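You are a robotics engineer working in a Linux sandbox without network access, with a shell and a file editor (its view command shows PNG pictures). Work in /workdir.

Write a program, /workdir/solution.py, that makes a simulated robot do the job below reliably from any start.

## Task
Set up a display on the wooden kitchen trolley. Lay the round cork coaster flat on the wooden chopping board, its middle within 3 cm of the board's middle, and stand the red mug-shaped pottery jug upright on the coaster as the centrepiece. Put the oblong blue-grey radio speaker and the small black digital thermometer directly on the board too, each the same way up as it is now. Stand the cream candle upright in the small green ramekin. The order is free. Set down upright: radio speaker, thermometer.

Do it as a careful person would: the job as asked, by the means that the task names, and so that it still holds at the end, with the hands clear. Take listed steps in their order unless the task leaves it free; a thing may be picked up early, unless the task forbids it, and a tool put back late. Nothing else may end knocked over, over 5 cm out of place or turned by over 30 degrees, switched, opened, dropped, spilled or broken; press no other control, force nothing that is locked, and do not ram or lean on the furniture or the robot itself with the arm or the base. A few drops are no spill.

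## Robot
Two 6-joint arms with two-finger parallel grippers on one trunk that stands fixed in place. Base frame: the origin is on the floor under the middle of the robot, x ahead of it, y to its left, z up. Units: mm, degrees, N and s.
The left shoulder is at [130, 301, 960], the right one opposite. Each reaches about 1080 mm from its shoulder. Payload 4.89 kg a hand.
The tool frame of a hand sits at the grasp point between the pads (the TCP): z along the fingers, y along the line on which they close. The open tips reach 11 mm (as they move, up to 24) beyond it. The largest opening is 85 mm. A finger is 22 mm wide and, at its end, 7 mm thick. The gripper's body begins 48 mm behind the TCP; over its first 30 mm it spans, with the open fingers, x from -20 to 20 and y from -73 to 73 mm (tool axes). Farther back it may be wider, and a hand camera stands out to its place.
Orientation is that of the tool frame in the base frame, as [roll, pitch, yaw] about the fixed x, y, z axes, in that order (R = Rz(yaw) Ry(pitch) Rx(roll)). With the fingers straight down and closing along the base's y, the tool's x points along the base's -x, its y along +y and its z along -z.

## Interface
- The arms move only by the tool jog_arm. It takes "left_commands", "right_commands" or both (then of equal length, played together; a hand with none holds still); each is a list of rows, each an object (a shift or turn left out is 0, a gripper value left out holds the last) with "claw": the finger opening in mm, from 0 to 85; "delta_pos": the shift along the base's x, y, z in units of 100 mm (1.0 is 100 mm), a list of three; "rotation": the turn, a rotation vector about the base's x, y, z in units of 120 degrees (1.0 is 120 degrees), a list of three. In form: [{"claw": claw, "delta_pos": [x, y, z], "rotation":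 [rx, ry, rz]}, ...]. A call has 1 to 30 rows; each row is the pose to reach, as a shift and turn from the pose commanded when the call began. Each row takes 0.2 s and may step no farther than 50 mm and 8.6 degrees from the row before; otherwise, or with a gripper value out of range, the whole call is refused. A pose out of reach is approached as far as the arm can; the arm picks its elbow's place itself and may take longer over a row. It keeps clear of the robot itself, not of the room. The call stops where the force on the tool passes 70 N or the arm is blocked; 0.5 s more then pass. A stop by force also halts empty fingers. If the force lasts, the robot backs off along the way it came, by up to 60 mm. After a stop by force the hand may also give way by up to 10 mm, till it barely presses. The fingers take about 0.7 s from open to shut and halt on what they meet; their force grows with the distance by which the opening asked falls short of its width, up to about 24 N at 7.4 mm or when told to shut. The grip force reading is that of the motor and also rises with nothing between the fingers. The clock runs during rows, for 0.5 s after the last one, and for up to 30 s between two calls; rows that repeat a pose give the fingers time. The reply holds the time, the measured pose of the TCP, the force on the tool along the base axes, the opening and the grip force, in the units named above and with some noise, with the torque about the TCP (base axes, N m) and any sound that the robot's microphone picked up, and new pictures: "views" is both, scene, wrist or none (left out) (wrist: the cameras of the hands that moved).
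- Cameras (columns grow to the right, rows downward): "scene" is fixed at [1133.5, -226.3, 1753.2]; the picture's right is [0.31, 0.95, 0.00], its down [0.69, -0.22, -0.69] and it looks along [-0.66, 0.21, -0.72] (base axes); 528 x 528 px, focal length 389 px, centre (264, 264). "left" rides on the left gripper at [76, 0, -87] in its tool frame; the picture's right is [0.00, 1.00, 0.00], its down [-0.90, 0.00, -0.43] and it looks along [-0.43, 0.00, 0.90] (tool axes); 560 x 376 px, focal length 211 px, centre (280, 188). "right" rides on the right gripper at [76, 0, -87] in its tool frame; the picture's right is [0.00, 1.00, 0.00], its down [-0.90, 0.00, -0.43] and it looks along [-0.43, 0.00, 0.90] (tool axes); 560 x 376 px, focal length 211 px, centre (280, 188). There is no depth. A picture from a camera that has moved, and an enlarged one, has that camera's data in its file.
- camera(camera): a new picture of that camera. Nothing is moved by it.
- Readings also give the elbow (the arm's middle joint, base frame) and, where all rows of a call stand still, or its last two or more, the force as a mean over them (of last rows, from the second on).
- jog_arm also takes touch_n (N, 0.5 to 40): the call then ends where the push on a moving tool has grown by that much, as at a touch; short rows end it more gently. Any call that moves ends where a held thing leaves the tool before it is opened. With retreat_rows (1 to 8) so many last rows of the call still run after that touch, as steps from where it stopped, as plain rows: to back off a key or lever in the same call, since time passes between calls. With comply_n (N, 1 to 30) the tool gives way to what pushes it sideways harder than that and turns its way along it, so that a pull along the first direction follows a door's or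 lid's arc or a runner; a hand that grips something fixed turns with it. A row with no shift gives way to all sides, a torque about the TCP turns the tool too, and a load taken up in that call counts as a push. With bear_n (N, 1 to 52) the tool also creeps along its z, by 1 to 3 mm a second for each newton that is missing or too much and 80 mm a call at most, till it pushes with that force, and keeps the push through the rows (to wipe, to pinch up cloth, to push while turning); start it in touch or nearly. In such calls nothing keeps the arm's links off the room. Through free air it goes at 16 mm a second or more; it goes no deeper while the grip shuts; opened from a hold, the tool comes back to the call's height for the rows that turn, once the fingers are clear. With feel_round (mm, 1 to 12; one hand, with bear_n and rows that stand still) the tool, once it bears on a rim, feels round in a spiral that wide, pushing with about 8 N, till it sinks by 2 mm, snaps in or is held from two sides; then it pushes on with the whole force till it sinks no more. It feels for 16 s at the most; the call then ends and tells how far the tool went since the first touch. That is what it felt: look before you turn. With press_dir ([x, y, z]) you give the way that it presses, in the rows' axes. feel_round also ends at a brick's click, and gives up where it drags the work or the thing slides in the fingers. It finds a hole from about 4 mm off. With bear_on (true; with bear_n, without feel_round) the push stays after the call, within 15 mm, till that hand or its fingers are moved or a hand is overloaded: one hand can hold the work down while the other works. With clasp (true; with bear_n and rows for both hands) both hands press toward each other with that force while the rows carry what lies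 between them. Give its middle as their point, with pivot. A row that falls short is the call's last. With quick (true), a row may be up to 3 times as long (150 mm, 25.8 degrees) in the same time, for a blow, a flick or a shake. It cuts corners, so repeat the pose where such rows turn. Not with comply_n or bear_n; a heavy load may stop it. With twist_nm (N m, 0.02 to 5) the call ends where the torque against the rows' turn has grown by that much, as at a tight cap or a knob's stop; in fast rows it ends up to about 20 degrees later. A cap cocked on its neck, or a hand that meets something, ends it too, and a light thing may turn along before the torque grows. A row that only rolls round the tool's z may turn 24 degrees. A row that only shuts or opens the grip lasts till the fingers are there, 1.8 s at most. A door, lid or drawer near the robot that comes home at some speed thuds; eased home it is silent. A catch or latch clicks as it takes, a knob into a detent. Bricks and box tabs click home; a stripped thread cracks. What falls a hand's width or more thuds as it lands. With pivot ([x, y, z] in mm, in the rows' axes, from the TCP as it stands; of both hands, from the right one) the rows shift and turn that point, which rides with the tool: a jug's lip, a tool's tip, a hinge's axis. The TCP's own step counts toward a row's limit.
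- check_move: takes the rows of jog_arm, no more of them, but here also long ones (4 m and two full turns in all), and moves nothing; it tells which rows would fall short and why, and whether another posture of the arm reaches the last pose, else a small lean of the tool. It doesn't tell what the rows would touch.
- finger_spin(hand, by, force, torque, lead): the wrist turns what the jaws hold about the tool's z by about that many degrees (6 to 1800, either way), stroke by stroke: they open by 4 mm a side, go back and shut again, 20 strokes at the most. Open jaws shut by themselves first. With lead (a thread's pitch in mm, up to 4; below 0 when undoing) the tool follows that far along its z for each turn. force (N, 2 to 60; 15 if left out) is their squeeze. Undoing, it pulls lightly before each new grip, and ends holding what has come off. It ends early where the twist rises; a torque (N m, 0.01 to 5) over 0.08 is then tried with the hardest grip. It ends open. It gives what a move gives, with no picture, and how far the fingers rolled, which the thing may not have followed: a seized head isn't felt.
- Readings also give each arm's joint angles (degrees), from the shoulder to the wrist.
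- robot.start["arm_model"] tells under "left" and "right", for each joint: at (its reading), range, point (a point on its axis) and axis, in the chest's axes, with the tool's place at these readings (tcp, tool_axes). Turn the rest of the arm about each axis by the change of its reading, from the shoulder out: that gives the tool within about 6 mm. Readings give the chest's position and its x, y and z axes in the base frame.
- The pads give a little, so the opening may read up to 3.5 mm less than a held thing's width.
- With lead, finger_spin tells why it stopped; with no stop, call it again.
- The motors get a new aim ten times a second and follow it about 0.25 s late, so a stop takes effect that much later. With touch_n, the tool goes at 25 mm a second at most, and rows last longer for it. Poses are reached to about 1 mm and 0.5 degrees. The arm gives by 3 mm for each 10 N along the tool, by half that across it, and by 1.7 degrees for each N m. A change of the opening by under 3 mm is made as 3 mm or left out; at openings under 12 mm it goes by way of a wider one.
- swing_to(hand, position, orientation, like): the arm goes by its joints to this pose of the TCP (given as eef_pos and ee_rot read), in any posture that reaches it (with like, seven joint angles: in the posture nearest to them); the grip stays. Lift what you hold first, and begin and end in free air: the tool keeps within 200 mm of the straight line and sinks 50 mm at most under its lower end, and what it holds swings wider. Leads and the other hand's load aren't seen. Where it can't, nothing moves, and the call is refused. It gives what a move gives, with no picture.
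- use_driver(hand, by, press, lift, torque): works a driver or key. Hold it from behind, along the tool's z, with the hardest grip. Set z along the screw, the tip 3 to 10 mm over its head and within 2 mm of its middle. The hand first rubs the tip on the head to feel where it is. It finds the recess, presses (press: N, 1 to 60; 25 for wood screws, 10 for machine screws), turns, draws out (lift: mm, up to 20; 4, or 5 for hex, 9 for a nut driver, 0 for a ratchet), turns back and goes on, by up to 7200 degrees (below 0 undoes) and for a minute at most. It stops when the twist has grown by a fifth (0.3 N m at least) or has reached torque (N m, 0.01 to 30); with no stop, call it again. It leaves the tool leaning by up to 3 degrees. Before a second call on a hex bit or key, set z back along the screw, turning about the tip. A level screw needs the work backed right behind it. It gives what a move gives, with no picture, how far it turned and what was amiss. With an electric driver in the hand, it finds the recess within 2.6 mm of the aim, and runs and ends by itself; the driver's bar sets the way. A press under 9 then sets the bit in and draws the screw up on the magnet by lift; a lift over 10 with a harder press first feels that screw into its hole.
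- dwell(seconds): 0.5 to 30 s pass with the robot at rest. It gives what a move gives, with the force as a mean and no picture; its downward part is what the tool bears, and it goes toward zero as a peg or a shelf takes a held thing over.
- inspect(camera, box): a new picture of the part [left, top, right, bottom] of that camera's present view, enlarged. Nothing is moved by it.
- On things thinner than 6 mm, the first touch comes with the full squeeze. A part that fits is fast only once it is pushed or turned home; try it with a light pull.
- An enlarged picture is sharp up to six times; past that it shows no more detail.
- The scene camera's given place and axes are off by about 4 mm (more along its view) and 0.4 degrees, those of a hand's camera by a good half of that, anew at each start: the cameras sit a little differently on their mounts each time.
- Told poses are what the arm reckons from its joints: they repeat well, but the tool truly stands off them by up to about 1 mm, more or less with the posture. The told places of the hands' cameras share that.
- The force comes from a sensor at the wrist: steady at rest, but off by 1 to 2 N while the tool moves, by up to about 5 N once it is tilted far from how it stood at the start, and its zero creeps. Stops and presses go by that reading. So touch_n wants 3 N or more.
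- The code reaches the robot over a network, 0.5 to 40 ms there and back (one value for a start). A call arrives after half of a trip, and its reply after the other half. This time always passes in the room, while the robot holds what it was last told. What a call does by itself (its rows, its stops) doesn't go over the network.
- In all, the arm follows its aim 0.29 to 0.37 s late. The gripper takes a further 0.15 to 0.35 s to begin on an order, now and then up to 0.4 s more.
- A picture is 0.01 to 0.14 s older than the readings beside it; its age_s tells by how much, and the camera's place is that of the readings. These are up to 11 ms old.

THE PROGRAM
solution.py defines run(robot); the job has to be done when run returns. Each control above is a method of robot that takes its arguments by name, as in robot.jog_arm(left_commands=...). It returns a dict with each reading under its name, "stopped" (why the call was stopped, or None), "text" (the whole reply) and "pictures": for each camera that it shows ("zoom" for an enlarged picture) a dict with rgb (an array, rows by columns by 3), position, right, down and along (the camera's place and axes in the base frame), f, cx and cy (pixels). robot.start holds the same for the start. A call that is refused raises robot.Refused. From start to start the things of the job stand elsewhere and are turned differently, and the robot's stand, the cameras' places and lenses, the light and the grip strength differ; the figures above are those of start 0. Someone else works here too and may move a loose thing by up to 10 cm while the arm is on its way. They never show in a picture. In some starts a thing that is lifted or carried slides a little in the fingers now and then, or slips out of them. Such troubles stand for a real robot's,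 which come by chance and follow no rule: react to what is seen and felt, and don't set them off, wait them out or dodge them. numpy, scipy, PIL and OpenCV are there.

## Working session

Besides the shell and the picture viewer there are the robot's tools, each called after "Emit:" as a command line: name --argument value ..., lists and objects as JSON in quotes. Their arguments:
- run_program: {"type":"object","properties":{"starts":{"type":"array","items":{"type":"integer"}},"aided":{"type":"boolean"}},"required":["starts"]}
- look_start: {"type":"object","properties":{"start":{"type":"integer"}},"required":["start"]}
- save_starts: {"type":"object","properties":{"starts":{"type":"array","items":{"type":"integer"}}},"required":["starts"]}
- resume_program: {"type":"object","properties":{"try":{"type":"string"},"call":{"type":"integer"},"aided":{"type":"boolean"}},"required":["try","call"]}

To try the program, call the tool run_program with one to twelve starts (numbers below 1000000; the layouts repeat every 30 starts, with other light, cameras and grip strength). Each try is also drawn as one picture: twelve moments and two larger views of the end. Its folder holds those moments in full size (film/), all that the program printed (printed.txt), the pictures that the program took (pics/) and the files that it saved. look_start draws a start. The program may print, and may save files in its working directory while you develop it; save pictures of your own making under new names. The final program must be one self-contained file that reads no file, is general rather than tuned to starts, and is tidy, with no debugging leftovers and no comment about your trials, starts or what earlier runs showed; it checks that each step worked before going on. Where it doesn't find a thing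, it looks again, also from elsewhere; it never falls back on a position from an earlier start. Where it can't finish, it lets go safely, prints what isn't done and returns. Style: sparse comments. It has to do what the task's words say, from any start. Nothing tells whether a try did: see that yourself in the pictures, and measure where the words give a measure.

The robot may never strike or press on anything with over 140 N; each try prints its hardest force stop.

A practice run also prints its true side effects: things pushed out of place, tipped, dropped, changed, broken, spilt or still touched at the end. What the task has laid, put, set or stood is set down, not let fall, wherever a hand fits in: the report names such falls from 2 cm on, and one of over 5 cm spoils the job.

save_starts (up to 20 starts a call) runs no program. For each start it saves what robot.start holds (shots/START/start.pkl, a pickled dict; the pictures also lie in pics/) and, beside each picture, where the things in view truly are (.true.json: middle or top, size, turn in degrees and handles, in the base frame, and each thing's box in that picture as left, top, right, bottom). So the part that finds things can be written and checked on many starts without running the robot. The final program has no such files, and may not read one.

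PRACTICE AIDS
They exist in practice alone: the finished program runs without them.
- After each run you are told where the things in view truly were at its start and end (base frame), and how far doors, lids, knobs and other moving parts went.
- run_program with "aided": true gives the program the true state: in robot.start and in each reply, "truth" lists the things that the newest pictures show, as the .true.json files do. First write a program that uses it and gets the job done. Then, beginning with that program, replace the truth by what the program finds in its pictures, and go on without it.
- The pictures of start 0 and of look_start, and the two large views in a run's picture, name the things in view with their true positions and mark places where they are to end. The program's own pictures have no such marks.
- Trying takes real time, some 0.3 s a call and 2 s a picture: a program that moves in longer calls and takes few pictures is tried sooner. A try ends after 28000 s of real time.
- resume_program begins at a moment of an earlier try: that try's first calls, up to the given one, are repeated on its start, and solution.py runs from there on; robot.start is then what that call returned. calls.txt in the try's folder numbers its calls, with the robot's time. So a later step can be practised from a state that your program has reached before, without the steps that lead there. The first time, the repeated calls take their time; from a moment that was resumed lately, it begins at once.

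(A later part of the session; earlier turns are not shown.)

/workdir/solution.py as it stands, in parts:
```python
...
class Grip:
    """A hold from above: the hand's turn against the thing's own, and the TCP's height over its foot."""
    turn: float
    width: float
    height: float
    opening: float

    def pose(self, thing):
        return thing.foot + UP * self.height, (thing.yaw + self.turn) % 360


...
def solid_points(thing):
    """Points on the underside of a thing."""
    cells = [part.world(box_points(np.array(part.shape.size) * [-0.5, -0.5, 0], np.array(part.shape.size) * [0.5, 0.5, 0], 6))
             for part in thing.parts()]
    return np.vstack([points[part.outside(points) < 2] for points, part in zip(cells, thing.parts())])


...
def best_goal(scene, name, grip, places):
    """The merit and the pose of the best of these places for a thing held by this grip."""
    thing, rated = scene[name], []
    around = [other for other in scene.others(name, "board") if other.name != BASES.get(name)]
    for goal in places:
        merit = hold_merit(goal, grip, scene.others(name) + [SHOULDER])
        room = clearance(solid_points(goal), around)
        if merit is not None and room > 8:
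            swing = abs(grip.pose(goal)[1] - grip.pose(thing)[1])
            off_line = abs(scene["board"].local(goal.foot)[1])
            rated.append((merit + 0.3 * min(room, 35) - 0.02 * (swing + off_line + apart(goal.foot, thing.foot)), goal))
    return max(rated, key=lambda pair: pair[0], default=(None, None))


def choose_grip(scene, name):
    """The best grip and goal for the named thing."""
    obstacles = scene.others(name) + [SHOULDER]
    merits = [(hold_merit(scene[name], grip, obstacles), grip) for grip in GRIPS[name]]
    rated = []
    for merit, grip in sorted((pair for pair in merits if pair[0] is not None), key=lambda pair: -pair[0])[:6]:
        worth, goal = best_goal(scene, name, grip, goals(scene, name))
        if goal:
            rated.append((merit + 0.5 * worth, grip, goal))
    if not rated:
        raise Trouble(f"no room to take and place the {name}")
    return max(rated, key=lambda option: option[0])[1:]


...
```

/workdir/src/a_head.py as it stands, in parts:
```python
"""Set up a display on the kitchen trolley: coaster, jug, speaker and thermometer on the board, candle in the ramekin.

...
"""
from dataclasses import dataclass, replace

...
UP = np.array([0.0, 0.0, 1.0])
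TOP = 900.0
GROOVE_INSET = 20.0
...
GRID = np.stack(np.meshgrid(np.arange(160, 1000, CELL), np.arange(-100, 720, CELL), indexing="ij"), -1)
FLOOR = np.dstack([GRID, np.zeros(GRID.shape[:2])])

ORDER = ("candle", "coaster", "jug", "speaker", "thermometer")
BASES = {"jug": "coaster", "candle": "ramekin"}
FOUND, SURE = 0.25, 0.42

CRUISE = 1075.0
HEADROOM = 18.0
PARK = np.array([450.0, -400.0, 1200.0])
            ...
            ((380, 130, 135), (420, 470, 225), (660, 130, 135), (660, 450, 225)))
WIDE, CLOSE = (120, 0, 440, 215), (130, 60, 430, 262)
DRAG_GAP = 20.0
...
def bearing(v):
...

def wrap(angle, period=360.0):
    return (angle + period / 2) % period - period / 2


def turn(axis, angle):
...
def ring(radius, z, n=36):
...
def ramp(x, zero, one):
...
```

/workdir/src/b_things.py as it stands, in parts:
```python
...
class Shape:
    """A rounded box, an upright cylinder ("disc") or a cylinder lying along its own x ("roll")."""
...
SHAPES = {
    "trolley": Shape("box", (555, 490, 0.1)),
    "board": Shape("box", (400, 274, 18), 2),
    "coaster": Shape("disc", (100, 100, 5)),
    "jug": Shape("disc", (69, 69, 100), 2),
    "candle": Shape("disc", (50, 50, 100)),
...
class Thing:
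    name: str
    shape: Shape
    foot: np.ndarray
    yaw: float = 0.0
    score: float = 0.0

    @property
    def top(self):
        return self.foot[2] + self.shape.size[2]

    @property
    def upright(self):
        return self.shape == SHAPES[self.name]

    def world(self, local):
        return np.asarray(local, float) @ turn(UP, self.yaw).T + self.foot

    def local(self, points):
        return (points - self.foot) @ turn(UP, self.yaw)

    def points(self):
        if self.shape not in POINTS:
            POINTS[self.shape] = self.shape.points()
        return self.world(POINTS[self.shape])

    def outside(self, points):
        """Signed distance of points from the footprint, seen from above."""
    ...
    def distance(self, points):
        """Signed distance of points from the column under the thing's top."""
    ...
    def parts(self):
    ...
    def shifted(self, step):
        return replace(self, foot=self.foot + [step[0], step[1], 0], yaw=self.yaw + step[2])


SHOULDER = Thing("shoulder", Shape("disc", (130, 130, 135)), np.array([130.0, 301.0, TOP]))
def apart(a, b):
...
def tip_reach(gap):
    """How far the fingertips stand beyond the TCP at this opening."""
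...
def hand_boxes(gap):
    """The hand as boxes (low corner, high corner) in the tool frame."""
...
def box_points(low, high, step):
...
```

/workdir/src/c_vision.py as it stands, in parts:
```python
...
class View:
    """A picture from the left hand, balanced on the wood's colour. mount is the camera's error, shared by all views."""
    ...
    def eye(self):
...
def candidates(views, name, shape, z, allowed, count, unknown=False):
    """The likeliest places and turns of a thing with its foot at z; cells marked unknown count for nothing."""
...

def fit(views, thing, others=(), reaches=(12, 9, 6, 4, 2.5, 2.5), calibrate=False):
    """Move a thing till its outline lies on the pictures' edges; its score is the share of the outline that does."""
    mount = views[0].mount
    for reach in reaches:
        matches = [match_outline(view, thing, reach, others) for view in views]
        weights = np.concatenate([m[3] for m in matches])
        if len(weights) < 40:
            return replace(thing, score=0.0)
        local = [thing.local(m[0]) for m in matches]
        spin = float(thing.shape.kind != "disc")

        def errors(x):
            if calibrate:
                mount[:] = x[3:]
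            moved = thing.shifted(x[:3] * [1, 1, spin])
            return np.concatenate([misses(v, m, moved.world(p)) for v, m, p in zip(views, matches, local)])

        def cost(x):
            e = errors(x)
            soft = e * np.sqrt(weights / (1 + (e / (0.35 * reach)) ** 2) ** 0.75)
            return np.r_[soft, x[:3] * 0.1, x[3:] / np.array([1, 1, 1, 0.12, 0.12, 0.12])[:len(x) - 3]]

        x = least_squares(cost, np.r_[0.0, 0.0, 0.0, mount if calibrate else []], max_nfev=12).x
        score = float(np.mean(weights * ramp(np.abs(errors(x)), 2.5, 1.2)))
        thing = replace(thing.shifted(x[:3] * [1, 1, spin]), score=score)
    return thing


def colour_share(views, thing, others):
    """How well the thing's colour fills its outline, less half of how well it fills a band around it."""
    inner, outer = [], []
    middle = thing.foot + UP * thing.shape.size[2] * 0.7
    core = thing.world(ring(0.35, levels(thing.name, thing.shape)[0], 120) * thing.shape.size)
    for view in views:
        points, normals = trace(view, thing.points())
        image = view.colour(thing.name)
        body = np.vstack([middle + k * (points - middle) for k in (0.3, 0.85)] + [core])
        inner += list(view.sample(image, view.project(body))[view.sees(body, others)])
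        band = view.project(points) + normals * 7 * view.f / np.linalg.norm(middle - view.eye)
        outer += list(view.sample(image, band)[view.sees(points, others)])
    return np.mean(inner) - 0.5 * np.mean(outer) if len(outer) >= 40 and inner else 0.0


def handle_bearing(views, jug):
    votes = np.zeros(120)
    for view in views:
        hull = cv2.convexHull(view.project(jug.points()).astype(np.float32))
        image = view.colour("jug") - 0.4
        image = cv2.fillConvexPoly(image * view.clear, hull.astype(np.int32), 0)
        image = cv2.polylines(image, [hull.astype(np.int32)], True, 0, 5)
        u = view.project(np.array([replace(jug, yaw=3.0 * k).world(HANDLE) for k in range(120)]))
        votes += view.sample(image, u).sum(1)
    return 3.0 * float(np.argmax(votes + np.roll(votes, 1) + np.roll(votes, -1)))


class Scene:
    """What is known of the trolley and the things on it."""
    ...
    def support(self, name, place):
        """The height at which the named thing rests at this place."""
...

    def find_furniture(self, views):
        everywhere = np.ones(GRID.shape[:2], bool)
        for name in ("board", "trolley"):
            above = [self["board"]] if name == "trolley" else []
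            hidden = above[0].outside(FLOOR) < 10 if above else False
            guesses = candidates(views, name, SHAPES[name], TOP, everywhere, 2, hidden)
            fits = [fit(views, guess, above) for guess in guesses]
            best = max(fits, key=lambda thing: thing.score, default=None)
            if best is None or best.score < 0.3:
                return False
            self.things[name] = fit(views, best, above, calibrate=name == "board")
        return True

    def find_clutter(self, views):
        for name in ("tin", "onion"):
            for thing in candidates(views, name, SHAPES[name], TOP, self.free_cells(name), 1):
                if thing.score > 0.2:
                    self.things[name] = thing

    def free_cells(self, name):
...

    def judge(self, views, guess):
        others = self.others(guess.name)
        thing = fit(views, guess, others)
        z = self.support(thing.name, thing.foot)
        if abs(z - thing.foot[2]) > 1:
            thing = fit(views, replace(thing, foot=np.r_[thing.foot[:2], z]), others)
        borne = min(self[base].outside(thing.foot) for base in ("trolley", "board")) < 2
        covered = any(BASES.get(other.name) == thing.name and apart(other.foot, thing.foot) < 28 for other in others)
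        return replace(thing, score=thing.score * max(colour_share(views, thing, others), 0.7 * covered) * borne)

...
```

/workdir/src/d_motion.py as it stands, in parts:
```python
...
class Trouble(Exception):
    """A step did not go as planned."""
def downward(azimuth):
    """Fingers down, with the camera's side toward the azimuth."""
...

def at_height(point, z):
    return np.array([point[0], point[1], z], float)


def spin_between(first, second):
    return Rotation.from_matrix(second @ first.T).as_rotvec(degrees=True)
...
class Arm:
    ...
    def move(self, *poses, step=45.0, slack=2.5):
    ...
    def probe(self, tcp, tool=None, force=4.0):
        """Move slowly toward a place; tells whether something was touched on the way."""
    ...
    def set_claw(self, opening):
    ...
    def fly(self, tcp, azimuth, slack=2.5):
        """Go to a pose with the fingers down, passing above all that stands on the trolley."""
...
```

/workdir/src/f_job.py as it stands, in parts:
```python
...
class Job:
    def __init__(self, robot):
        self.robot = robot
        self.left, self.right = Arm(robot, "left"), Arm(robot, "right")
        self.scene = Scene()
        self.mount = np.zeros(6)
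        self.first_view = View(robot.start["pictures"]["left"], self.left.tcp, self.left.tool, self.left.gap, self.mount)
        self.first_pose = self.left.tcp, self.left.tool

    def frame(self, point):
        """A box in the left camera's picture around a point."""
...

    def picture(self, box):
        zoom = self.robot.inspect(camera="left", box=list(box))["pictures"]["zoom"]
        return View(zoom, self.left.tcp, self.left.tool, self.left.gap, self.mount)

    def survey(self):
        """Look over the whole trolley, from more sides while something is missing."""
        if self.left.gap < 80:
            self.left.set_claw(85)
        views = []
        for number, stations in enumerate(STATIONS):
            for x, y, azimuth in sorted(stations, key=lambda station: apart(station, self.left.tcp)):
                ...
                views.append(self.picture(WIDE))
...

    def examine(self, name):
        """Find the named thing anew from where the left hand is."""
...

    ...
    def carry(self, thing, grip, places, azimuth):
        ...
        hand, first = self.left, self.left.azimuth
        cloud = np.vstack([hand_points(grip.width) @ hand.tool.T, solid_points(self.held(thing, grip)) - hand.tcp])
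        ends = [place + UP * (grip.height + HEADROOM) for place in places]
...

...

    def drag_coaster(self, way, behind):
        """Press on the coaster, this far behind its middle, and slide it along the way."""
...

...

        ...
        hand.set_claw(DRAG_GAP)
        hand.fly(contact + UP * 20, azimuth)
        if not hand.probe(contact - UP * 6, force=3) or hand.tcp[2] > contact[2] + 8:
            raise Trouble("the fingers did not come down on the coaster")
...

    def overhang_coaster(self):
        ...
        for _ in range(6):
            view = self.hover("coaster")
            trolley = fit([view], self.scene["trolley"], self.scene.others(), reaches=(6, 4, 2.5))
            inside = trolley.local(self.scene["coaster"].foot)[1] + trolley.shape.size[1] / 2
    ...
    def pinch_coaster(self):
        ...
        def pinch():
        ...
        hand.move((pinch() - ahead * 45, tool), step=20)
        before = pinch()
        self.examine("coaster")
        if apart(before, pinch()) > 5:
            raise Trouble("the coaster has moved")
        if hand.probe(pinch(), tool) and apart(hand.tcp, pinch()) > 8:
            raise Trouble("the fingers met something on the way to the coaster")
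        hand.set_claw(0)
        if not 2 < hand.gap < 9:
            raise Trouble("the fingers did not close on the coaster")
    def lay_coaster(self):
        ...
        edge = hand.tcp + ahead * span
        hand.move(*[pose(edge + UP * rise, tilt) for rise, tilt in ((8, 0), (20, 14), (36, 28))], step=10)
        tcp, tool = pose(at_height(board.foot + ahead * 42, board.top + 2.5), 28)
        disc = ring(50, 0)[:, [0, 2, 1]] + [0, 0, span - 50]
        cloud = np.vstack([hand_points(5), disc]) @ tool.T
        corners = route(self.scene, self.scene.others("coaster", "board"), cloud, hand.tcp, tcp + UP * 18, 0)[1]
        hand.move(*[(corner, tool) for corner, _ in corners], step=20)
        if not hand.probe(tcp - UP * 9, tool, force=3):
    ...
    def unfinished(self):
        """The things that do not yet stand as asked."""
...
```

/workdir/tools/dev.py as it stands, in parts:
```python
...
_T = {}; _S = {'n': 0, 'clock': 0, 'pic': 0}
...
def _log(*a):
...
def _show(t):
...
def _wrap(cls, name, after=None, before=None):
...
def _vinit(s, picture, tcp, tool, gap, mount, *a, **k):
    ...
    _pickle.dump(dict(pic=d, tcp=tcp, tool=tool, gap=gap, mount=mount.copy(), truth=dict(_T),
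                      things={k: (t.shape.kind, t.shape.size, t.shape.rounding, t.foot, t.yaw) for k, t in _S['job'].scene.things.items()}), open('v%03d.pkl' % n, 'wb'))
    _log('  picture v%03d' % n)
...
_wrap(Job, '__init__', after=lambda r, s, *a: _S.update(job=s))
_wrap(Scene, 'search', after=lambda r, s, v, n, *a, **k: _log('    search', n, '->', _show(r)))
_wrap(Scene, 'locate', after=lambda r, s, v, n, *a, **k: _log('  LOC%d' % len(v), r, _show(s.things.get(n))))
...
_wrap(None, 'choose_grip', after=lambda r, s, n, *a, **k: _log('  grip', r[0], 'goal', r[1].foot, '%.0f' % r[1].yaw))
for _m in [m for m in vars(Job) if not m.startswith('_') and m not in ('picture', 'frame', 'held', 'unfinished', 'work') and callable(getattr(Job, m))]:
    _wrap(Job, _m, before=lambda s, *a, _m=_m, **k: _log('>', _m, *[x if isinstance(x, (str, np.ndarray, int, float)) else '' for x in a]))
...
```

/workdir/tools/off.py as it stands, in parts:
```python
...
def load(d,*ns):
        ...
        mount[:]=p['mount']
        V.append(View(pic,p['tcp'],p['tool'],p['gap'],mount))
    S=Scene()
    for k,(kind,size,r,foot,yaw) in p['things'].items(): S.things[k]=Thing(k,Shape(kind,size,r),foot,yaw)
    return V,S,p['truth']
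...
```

```bash
cd /workdir
python3 - <<'E'
def sub(p,a,b):
    s=open(p).read(); assert s.count(a)==1,(p,a,s.count(a)); open(p,'w').write(s.replace(a,b))
A,B,C='src/a_head.py','src/b_things.py','src/c_vision.py'
sub(A,'from dataclasses import dataclass, replace','from dataclasses import dataclass, field, replace')
sub(A,'("candle", "coaster", "jug", "speaker", "thermometer")','("candle", "coaster", "thermometer", "speaker", "jug")')
sub(A,'FOUND, SURE = 0.25, 0.42','FOUND, SURE = 0.3, 0.42')
sub(A,'HEADROOM = 18.0','HEADROOM = 16.0\nSTRIDE = 40.0')
sub(A,'WIDE, CLOSE = (120, 0, 440, 215), (130, 60, 430, 262)','WIDE, CLOSE, NEAR = (120, 0, 440, 215), (130, 60, 430, 262), (50, 35, 510, 344)')
sub(B,'''    score: float = 0.0

    @property
    def top(self):''','''    score: float = 0.0
    lean: np.ndarray = field(default_factory=lambda: np.eye(3))

    @property
    def axes(self):
        return self.lean @ turn(UP, self.yaw)

    @property
    def tilt(self):
        return float(np.degrees(np.arccos(np.clip(self.lean[2, 2], -1, 1))))

    @property
    def top(self):''')
sub(B,'@ turn(UP, self.yaw).T + self.foot','@ self.axes.T + self.foot')
sub(B,'(points - self.foot) @ turn(UP, self.yaw)','(points - self.foot) @ self.axes')
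sub(B,'''        return replace(self, foot=self.foot + [step[0], step[1], 0], yaw=self.yaw + step[2])
''','''        return replace(self, foot=self.foot + [step[0], step[1], 0], yaw=self.yaw + step[2] * (self.shape.kind != "disc"))

    def posed(self, foot, axes):
        lean = Rotation.align_vectors([axes[:, 2]], [UP])[0].as_matrix()
        return replace(self, foot=foot, yaw=bearing(lean.T @ axes[:, 0]), lean=lean)
''')
sub(C,'reaches=(12, 9, 6, 4, 2.5, 2.5), calibrate=False):','reaches=FAR_REACHES, calibrate=False, motion=Thing.shifted):')
sub(C,'''        spin = float(thing.shape.kind != "disc")
''','')
sub(C,'moved = thing.shifted(x[:3] * [1, 1, spin])','moved = motion(thing, x[:3])')
sub(C,'replace(thing.shifted(x[:3] * [1, 1, spin]), score=score)','replace(motion(thing, x[:3]), score=score)')
sub(A,'FOUND, SURE =','FAR_REACHES, NEAR_REACHES = (12, 9, 6, 4, 2.5, 2.5), (5, 4, 2.5, 2.5)\nFOUND, SURE =')
sub(C,'''    middle = thing.foot + UP * thing.shape.size[2] * 0.7
''','''    middle = thing.world(UP * thing.shape.size[2] * 0.7)
''')
sub(C,'''    votes = np.zeros(120)
''','''    votes = 0.3 * ramp(np.abs(wrap(3.0 * np.arange(120) - jug.yaw)), 10, 0)
''')
s=open(C).read()
i=s.index('    def find_furniture'); j=s.index('    def find_clutter')
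s=s[:i]+'''    def judge_board(self, views, guess, reaches):
        """The groove places the board; its outer edge has to agree."""
        others = self.others("board")
        board = fit(views, guess, others, reaches)
        return replace(board, score=(board.score + fit(views, replace(board, name="edge"), others, (3, 3)).score) / 2)

    def find_board(self, views):
        known = self.things.get("board")
        fits = [self.judge_board(views, known, NEAR_REACHES)] if known else []
        if not known or fits[0].score < 0.88 * known.score:
            for guess in candidates(views, "board", SHAPES["board"], TOP, EVERYWHERE, 3):
                fits.append(self.judge_board(views, guess, FAR_REACHES))
            for best in sorted(fits, key=lambda board: -board.score)[:1]:
                for step in GROOVE_INSET * np.array([[1, 0, 0], [-1, 0, 0], [0, 1, 0], [0, -1, 0]]):
                    fits.append(self.judge_board(views, replace(best, foot=best.world(step)), FAR_REACHES))
        best = max(fits, key=lambda board: board.score, default=None)
        if best is None or best.score < 0.4:
            return False
        self.things["board"] = best if known else replace(fit(views, best, (), NEAR_REACHES, calibrate=True), score=best.score)
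        return True

    def find_trolley(self, views):
        guesses = candidates(views, "trolley", SHAPES["trolley"], TOP, EVERYWHERE, 2, self["board"].outside(FLOOR) < 10)
        best = max((fit(views, guess, self.others()) for guess in guesses), key=lambda thing: thing.score, default=None)
        if best is None or best.score < 0.3:
            return False
        self.things["trolley"] = best
        return True

'''+s[j:]
i=s.index('    def judge(self')
s=s[:i]+'''    def judge(self, views, guess, reaches=FAR_REACHES):
        others = self.others(guess.name)
        thing = fit(views, guess, others, reaches)
        z = self.support(thing.name, thing.foot)
        if abs(z - thing.foot[2]) > 1:
            thing = fit(views, replace(thing, foot=at_height(thing.foot, z)), others)
        borne = min(self[base].outside(thing.foot) for base in ("trolley", "board")) < 2
        covered = any(BASES.get(other.name) == thing.name and apart(other.foot, thing.foot) < 28 for other in others)
        return replace(thing, score=thing.score * max(colour_share(views, thing, others), 0.7 * covered) * borne)

    def search(self, views, name):
        """Matches for the named thing anywhere in these views."""
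        free, on_board = self.free_cells(name), self["board"].outside(FLOOR) < 0
        guesses = [self[name]] if name in self.things else []
        guesses += candidates(views, name, SHAPES[name], TOP, free & ~on_board, 3)
        guesses += candidates(views, name, SHAPES[name], self["board"].top, free & on_board, 2)
        return [self.judge(views, guess) for guess in guesses]

    def locate(self, views, name, least):
        """Update the named thing from these views; tells whether it was found."""
        matches = [self.judge(views, self[name], NEAR_REACHES)] if name in self.things else []
        if not matches or matches[0].score < 0.5:
            matches += [match for match in self.search(views, name) if not matches or match.score > matches[0].score + 0.1]
        thing = max(matches, key=lambda match: match.score, default=None)
        if thing is None or thing.score < least:
            return False
        if name == "jug" and thing.upright:
            thing.yaw = handle_bearing(views, thing)
        self.things[name] = thing
        return True

    def update(self, views):
        """Find everything anew; tells whether nothing is missing."""
        if not self.find_board(views) or not ("trolley" in self.things or self.find_trolley(views)):
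            return False
        names = ("jug", "ramekin", "speaker", "candle", "thermometer", "coaster")
        for name in names:
            if not self.locate(views, name, FOUND):
                self.things.pop(name, None)
        self.find_clutter(views)
        return all(name in self.things for name in names)


def find_in_hand(view, expected, tcp, tool):
    """Where a held thing is now: it may have slid between the pads, and swung about the line on which they close."""
    def slid(thing, step):
        spin = turn(tool[:, 1], step[2])
        return replace(thing, foot=tcp + spin @ (thing.foot - tcp) + tool[:, [0, 2]] @ step[:2], lean=spin @ thing.lean)

    def judge(guess, reaches):
        thing = fit([view], guess, (), reaches, motion=slid)
        return replace(thing, score=thing.score * max(colour_share([view], thing, ()), 0))

    best = judge(expected, NEAR_REACHES)
    if best.score < 0.55:
        guesses = [slid(slid(expected, np.array([0, down, 0])), np.array([along, 0, swing]))
                   for down in range(0, 49, 8) for swing in range(-48, 49, 8) for along in (-10, 0, 10)]
        guesses.sort(key=lambda guess: -colour_share([view], guess, ()))
        best = max([best] + [judge(guess, FAR_REACHES[1:]) for guess in guesses[:6]], key=lambda thing: thing.score)
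    return best

'''
open(C,'w').write(s)
sub(A,'''FLOOR = np.dstack([GRID, np.zeros(GRID.shape[:2])])
''','''FLOOR = np.dstack([GRID, np.zeros(GRID.shape[:2])])
EVERYWHERE = np.ones(GRID.shape[:2], bool)
''')
sub('src/d_motion.py','''def at_height(point, z):
    return np.array([point[0], point[1], z], float)


''','')
sub(A,'''def wrap(angle''','''def at_height(point, z):
    return np.array([point[0], point[1], z], float)


def wrap(angle''')
E
cat > src/e_plan.py <<'E'

# ---------------------------------------------------------------- planning

@dataclass(frozen=True)
class Grip:
    """A hold from above: the hand's turn against the thing's own, and the TCP's height over its foot."""
    turn: float
    width: float
    height: float
    opening: float

    def pose(self, thing):
        return thing.foot + UP * self.height, (thing.yaw + self.turn) % 360


GRIPS = {
    "candle": [Grip(a, 50, z, 72) for a in range(0, 360, 15) for z in (66, 84)],
    "jug": [Grip(a, 69, z, 85) for a in (45, 135, 225, 315) for z in (62, 82)],
    "speaker": [Grip(a, 55, z, gap) for a in (0, 180) for z in (30, 42) for gap in (78, 68)],
    "thermometer": [Grip(a, width, z, width + spare) for a, width in ((0, 22), (90, 56), (180, 22), (270, 56))
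                    for z in (33, 46) for spare in (24, 14)],
}


class Load:
    """A thing in the hand, kept as its foot and axes in the tool frame."""

    def __init__(self, thing, grip, tcp, tool):
        self.thing, self.grip = thing, grip
        self.foot, self.axes = tool.T @ (thing.foot - tcp), tool.T @ thing.axes

    def at(self, tcp, tool):
        return self.thing.posed(tcp + tool @ self.foot, tool @ self.axes)

    def hand_pose(self, thing):
        tool = thing.axes @ self.axes.T
        return thing.foot - tool @ self.foot, tool

    @property
    def overlap(self):
        """How far the thing still reaches in between the fingers."""
        return tip_reach(self.grip.width) - (self.foot + self.axes[:, 2] * self.thing.shape.size[2])[2]


def hand_points(gap, step=14):
    return np.vstack([box_points(low, high, step) for low, high in hand_boxes(gap)])


def clearance(points, obstacles):
    return min(float(obstacle.distance(points).min()) for obstacle in obstacles)


def underside(thing):
    def sole(part):
        half = np.array(part.shape.size) * [0.5, 0.5, 0]
        return part.world(np.vstack([ring(half[0] * k, 0, 24) for k in (0.5, 1)]) if part.shape.kind == "disc"
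                          else box_points(-half, half, 12))

    return np.vstack([sole(part) for part in thing.parts()])


def hold_merit(thing, grip, obstacles):
    """How roomy, deep and easy on the wrist a hold is, or None where it cannot be had."""
    tcp, azimuth = grip.pose(thing)
    if abs(azimuth - 180) > 120:
        return None
    room = clearance(tcp + hand_points(grip.opening) @ downward(azimuth).T, obstacles)
    if room < 1:
        return None
    return min(room, 12) + 0.3 * min(grip.opening - grip.width, 20) - 0.02 * abs(azimuth - 180) - 0.2 * grip.height


def goals(scene, name):
    """The poses in which the named thing may end, each with how well it suits the display."""
    thing, board = scene[name], scene["board"]
    if name in BASES:
        places = [(scene[BASES[name]].foot, thing.yaw + angle, 0) for angle in range(0, 360, 15)]
    else:
        board = replace(board, yaw=wrap(board.yaw, 180))
        liked = np.array([-140, 0] if name == "speaker" else [145, -70])
        places = [(board.world([x, y, 0]), board.yaw + angle, -0.05 * apart([x, y], liked))
                  for x in (-148, -138, 138, 148) for y in ((0,) if name == "speaker" else (-70, 0, 70)) for angle in (90, 270)]
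    return [(replace(thing, foot=at_height(place, scene.support(name, place)), yaw=yaw), worth) for place, yaw, worth in places]


def resting_places(scene, thing):
    """Level places close by where a held thing can wait."""
    places = []
    for step in box_points([-150, -150, 0], [150, 150, 0], 25):
        board = scene["board"]
        rest = replace(thing, foot=at_height(thing.foot + step, TOP), lean=np.eye(3))
        edge = board.outside(underside(rest))
        if edge.max() < -3:
            rest = replace(rest, foot=at_height(rest.foot, board.top))
        if edge.max() < -3 or (edge.min() > 12 and scene["trolley"].outside(underside(rest)).max() < -3):
            places.append((rest, -0.2 * np.linalg.norm(step) - 0.2 * max(130 - apart(rest.foot, board.foot), 0)))
    return places


def best_place(scene, thing, grip, places):
    """The merit and the pose of the best of these places for a thing held by this grip."""
    obstacles, rated = scene.others(thing.name) + [SHOULDER], []
    for place, worth in places:
        room = clearance(underside(place), [other for other in obstacles if other.name != "board"
                                            and not (other.name == BASES.get(thing.name) and apart(other.foot, place.foot) < 1)])
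        merit = hold_merit(place, grip, obstacles) if room > 8 else None
        if merit is not None:
            swing = abs(grip.pose(place)[1] - grip.pose(thing)[1])
            rated.append((merit + worth + 0.3 * min(room, 35) - 0.03 * swing, place))
    return max(rated, key=lambda pair: pair[0], default=(None, None))


def choose_grip(scene, name):
    """The best grip and goal for the named thing."""
    thing, rated = scene[name], []
    merits = [(hold_merit(thing, grip, scene.others(name) + [SHOULDER]), grip) for grip in GRIPS[name]]
    for merit, grip in sorted((pair for pair in merits if pair[0] is not None), key=lambda pair: -pair[0])[:8]:
        worth, goal = best_place(scene, thing, grip, goals(scene, name))
        if goal:
            rated.append((merit + 0.5 * worth, grip, goal))
    if not rated:
        raise Trouble(f"no room to take and place the {name}")
    return max(rated, key=lambda option: option[0])[1:]


def route(scene, name, cloud, start, end, swing):
    """A low way over the trolley, in short strides, for a cloud of points that rides with a point and turns by swing.

    Gives the point's places, each with the turn made by then."""
    trolley, obstacles = scene["trolley"], scene.others(name) + [SHOULDER]
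    half = np.array(trolley.shape.size) * [0.5, 0.5, 0] - [60, 60, 0]
    lowest = TOP + HEADROOM - cloud[:, 2].min()

    def height(way):
        swept = np.vstack([at_height(p, 0) + cloud @ turn(UP, p[2]).T for p in way])
        z = lowest
        for obstacle in obstacles:
            near = obstacle.outside(swept) < (3 if obstacle is SHOULDER else 10)
            if near.any():
                z = max(z, obstacle.top + HEADROOM - swept[near, 2].min())
        return z

    first, last = at_height(start, 0), at_height(end, swing)
    vias = sorted(trolley.world(box_points(-half, half, 55)), key=lambda via: apart(start, via) + apart(via, end))
    best, least = None, np.inf
    for via in [(start + end) / 2, *vias]:
        length = apart(start, via) + apart(via, end)
        if length > min(least, apart(start, end) + 250):
            break
        for share in (0.5, 0, 1) if abs(swing) > 20 else (0.5,):
            stops = [first]
            for corner in (at_height(via, swing * share), last):
                strides = np.ceil(max(apart(stops[-1], corner) / STRIDE, abs(corner[2] - stops[-1][2]) / 25, 1))
                stops += list(np.linspace(stops[-1], corner, int(strides) + 1)[1:])
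            needs = [height(np.linspace(a, b, 4)) for a, b in zip(stops, stops[1:])]
            heights = np.maximum(needs + needs[-1:], needs[:1] + needs)
            cost = length + 3 * np.maximum(heights - lowest - SHAPES["board"].size[2], 0).sum()
            if cost < least:
                best, least = [(at_height(stop, z), stop[2]) for stop, z in zip(stops, heights)], cost
    return best

E
python3 - <<'E'
p='/workdir/src/f_job.py'; s=open(p).read()
i=s.index('        self.first_view'); j=s.index('    def picture')
s=s[:i]+'        self.load = None\n\n'+s[j:]
i=s.index('    def examine'); j=s.index('    def drag_coaster')
s=s[:i]+'''    def stays(self, name, box, slack):
        """Find the named thing anew from where the left hand is; tells whether it is about where it was."""
        before = self.scene[name]
        self.view = self.picture(box)
        if not self.scene.locate([self.view], name, SURE):
            raise Trouble(f"the {name} is not where it was expected")
        return apart(before.foot, self.scene[name].foot) < slack and abs(wrap(before.yaw - self.scene[name].yaw)) < 12

    def hover(self, name):
        """Look at the named thing from straight above."""
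        for _ in range(4):
            self.left.fly(at_height(self.scene[name].foot, CRUISE) - [30, 0, 0], 180, slack=30)
            if self.stays(name, CLOSE, 25):
                return
        raise Trouble(f"the {name} does not keep its place")

    def reach_for(self, name, grip):
        """Bring the open fingers around the named thing, looking at each stage; tells whether it stayed in place."""
        hand = self.left
        tcp, azimuth = grip.pose(self.scene[name])
        hand.fly(at_height(tcp, CRUISE), azimuth, slack=10)
        hand.set_claw(grip.opening)
        if not self.stays(name, CLOSE, 10):
            return False
        for z, slack in ((self.scene[name].top + 40, 7), (tcp[2], 5)):
            tcp, azimuth = grip.pose(self.scene[name])
            hand.move((at_height(tcp, hand.tcp[2]), downward(azimuth)), slack=5)
            if hand.probe(at_height(tcp, z), downward(azimuth)):
                raise Trouble(f"the fingers met something on the way down to the {name}")
            if not self.stays(name, NEAR, slack):
                return False
        return True

    def take(self, name):
        """Grip the named thing; gives its goal."""
        hand = self.left
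        for _ in range(4):
            grip, goal = choose_grip(self.scene, name)
            if self.reach_for(name, grip):
                break
        else:
            raise Trouble(f"the {name} does not keep its place")
        hand.set_claw(0)
        if abs(hand.gap - grip.width) > 7:
            hand.set_claw(grip.opening)
            raise Trouble(f"the fingers did not close on the {name}")
        thing, across = self.scene[name], hand.tool[:, 1]
        centred = replace(thing, foot=thing.foot - across * (across @ (thing.foot - hand.tcp)), yaw=hand.azimuth - grip.turn)
        self.load = Load(centred, grip, hand.tcp, hand.tool)
        return goal

    def check_load(self):
        """Look at the held thing; tells whether it sits in the fingers as it did."""
        hand, load = self.left, self.load
        expected = self.scene.things[load.thing.name] = load.at(hand.tcp, hand.tool)
        if abs(hand.gap - load.grip.width) > 7:
            raise Trouble(f"the {expected.name} is no longer held")
        self.view = self.picture(NEAR)
        seen = find_in_hand(self.view, expected, hand.tcp, hand.tool)
        if seen.score < 0.25 or (np.linalg.norm(seen.foot - expected.foot) < 5 and np.linalg.norm(spin_between(seen.axes, expected.axes)) < 5):
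            return True
        self.load = Load(seen, load.grip, hand.tcp, hand.tool)
        self.scene.things[seen.name] = self.load.at(hand.tcp, hand.tool)
        return False

    def carry(self, goal, least_overlap):
        """Bring the held thing over its goal, keeping it low and upright."""
        hand = self.left
        thing = replace(self.load.at(hand.tcp, hand.tool), lean=np.eye(3))
        tcp, tool = self.load.hand_pose(thing)
        cloud = np.vstack([tcp + hand_points(self.load.grip.width, 20) @ tool.T, underside(thing)]) - thing.foot
        swing = self.load.grip.pose(goal)[1] - self.load.grip.pose(thing)[1]
        for foot, turned in route(self.scene, thing.name, cloud, thing.foot, goal.foot, swing):
            for _ in range(3):
                hand.move(self.load.hand_pose(replace(thing, foot=foot, yaw=thing.yaw + turned)), step=14)
                if self.check_load():
                    break
                if self.load.overlap < least_overlap:
                    raise Trouble(f"the {thing.name} has slid too far in the fingers")

    def set_down(self, goal):
        hand = self.left
        for _ in range(3):
            tcp, tool = self.load.hand_pose(goal)
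            touched = hand.probe(tcp - UP * 8, tool)
            self.check_load()
            thing = self.scene[goal.name]
            if touched and thing.tilt < 10 and thing.foot[2] < goal.foot[2] + 12:
                return self.let_go(goal)
            hand.move(self.load.hand_pose(replace(goal, foot=at_height(goal.foot, max(thing.foot[2], goal.foot[2]) + HEADROOM))), step=14)
        raise Trouble(f"the {goal.name} does not come to rest where it should")

    def let_go(self, place):
        hand, grip, self.load = self.left, self.load.grip, None
        self.scene.things[place.name] = place
        hand.set_claw(min(grip.opening, grip.width + 16))
        hand.move((at_height(hand.tcp, max(hand.tcp[2] + 20, place.top + 40)), hand.tool), step=12)

    def put_aside(self):
        """Set the held thing down close by, if it is still there."""
        hand, load = self.left, self.load
        thing = load.at(hand.tcp, hand.tool)
        if abs(hand.gap - load.grip.width) < 7:
            rest = best_place(self.scene, thing, load.grip, resting_places(self.scene, thing))[1]
            if rest:
                self.carry(rest, -np.inf)
                self.set_down(rest)

    def transfer(self, name):
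        goal = self.take(name)
        try:
            for _ in range(3):
                self.carry(goal, 20)
                if name not in BASES:
                    break
                if not self.scene.locate([self.view], BASES[name], FOUND):
                    raise Trouble(f"the {BASES[name]} is not where it was expected")
                if BASES[name] in self.unfinished():
                    raise Trouble(f"the {BASES[name]} is out of its place")
                before, goal = goal, replace(goal, foot=at_height(self.scene[BASES[name]].foot, goal.foot[2]))
                if apart(before.foot, goal.foot) < 6:
                    break
            self.set_down(goal)
        except Trouble:
            if self.load:
                self.put_aside()
            raise

'''+s[j:]
def sub(a,b):
    global s
    assert s.count(a)==1,(a,s.count(a)); s=s.replace(a,b)
sub('''        hand.fly(contact + UP * 20, azimuth)
        if not hand.probe(contact - UP * 6, force=3) or''','''        hand.fly(at_height(contact, CRUISE - 20), azimuth, slack=10)
        if hand.probe(contact + UP * 15):
            raise Trouble("the fingers met something on the way down to the coaster")
        if not self.stays("coaster", NEAR, 10):
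            return hand.set_claw(85)
        if not hand.probe(contact - UP * 6, force=3) or''')
sub('''            view = self.hover("coaster")
            trolley = fit([view],''','''            self.hover("coaster")
            trolley = fit([self.view],''')
sub('''            view = self.hover("coaster")
            way''','''            self.hover("coaster")
            way''')
sub('''        before = pinch()
        self.examine("coaster")
        if apart(before, pinch()) > 5:
            raise Trouble("the coaster has moved")
''','')
sub('''        hand.set_claw(0)
        if not 2 <''','''        if not self.stays("coaster", CLOSE, 5):
            raise Trouble("the coaster has moved")
        hand.set_claw(0)
        if not 2 <''')
sub('''        corners = route(self.scene, self.scene.others("coaster", "board"), cloud, hand.tcp, tcp + UP * 18, 0)[1]
        hand.move(*[(corner, tool) for corner, _ in corners], step=20)''','''        hand.move(*[(place, tool) for place, _ in route(self.scene, "coaster", cloud, hand.tcp, tcp, 0)], step=20)''')
sub('''np.vstack([hand_points(5), disc])''','''np.vstack([hand_points(5, 20), disc])''')
sub('((8, 0), (20, 14), (36, 28))','((8, 0), (14, 14), (18, 28))')
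sub('solid_points','underside')
sub('''        self.load = None

    def picture''','''        self.load = self.view = None

    def picture''')
sub('''        if self.left.gap < 80:
            self.left.set_claw(85)
''','''        self.left.move((at_height(self.left.tcp, max(self.left.tcp[2], CRUISE)), self.left.tool), step=25, slack=30)
        self.left.set_claw(85)
''')
open(p,'w').write(s)
p='/workdir/tools/dev.py'; s=open(p).read()
sub("""_log('    search', n, '->', _show(r)))""","""_log('    search', n, '->', _show(max(r, key=lambda t: t.score, default=None))))
def _inhand(r, view, e, tcp, tool):
    g = _T.get(r.name); mid = r.world([21 if r.name == 'jug' else 0, 0, r.shape.size[2] / 2])
    _log('  HAND %s score %.2f moved %s tilt %.0f' % (r.name, r.score, tool.T @ (r.foot - e.foot), r.tilt), 'err %s tilt %s' % (mid - g['centre'], g['tilt']) if g else '')
_wrap(None, 'find_in_hand', after=_inhand)""")
sub("things={k: (t.shape.kind, t.shape.size, t.shape.rounding, t.foot, t.yaw)","things={k: (t.shape.kind, t.shape.size, t.shape.rounding, t.foot, t.yaw, t.lean)")
sub("('picture', 'frame', 'held',","('picture', 'stays', 'check_load',")
open(p,'w').write(s)
p='/workdir/tools/off.py'; s=open(p).read()
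sub("for k,(kind,size,r,foot,yaw) in p['things'].items(): S.things[k]=Thing(k,Shape(kind,size,r),foot,yaw)","for k,(kind,size,r,foot,yaw,*l) in p['things'].items(): S.things[k]=Thing(k,Shape(kind,size,r),foot,yaw,0.8,*l)")
sub("        V.append(View(pic,p['tcp'],p['tool'],p['gap'],mount))","        V.append(View(pic,p['tcp'],p['tool'],p['gap'],mount)); V[-1].tcp=p['tcp']; V[-1].tool=p['tool']")
open(p,'w').write(s)
E
cd /workdir; tools/mk.sh dev; python3 - <<'E'
exec(open('/workdir/tools/off.py').read())
import re
for d in sorted(glob.glob('runs/011_*')):
    ns=[int(f[-7:-4]) for f in sorted(glob.glob(d+'/v*.png'))[:4]]
    V,S,T=load(d,*ns); T=load(d,ns[-1])[2]; S=Scene(); V[0].mount[:]=0
    sc=[]; jb=Scene.judge_board
    def J(s,*a):
        r=jb(s,*a); sc.append((round(r.score,2),round(apart(r.foot,T['board']['centre'])))); return r
    Scene.judge_board=J; t0=time.time(); S.find_board(V); Scene.judge_board=jb
    print(d[-7:],S['board'].foot[:2]-T['board']['centre'][:2],sc,'%.1f'%(time.time()-t0))
E
```

```text
1216 solution.py
_start1 [-0.61 -2.26] [(0.78, 3), (0.67, 23), (0.6, 19), (0.6, 19), (0.67, 23), (0.51, 20), (0.4, 25)] 3.5
start10 [-1.4   1.41] [(0.86, 2), (0.59, 20), (0.71, 20), (0.71, 20), (0.65, 25), (0.58, 24), (0.59, 20)] 3.2
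start11 [3.2  0.82] [(0.61, 3), (0.43, 23), (0.48, 25), (0.48, 24), (0.44, 24), (0.43, 22), (0.43, 23)] 3.2
start12 [-1.53  1.13] [(0.71, 3), (0.55, 20), (0.53, 21), (0.52, 21), (0.49, 27), (0.55, 26), (0.55, 20)] 3.1
_start2 [ 2.48 -0.24] [(0.74, 2), (0.65, 22), (0.62, 20), (0.65, 22), (0.61, 20), (0.53, 21), (0.4, 23)] 3.3
_start3 [ 1.11 -0.64] [(0.88, 1), (0.69, 22), (0.53, 22), (0.69, 22), (0.66, 21), (0.65, 21), (0.53, 22)] 3.3
_start4 [-1.62 -0.51] [(0.65, 1), (0.57, 22), (0.54, 18), (0.54, 18), (0.57, 22), (0.46, 22), (0.37, 26)] 3.4
_start5 [ 1.01 -1.23] [(0.85, 2), (0.69, 23), (0.54, 23), (0.69, 23), (0.68, 22), (0.59, 21), (0.54, 23)] 3.5
_start6 [-0.08  1.97] [(0.89, 2), (0.68, 22), (0.55, 19), (0.68, 22), (0.65, 22), (0.63, 25), (0.55, 19)] 3.2
_start7 [0.65 1.86] [(0.52, 1), (0.46, 21), (0.37, 15), (0.37, 15), (0.44, 21), (0.49, 22), (0.33, 20)] 3.3
_start8 [1.13 0.1 ] [(0.7, 2), (0.59, 22), (0.49, 18), (0.59, 22), (0.55, 18), (0.52, 24), (0.49, 18)] 3.3
_start9 [0.   1.58] [(0.56, 3), (0.44, 26), (0.46, 20), (0.46, 20), (0.44, 26), (0.45, 25), (0.35, 17)] 3.1
```

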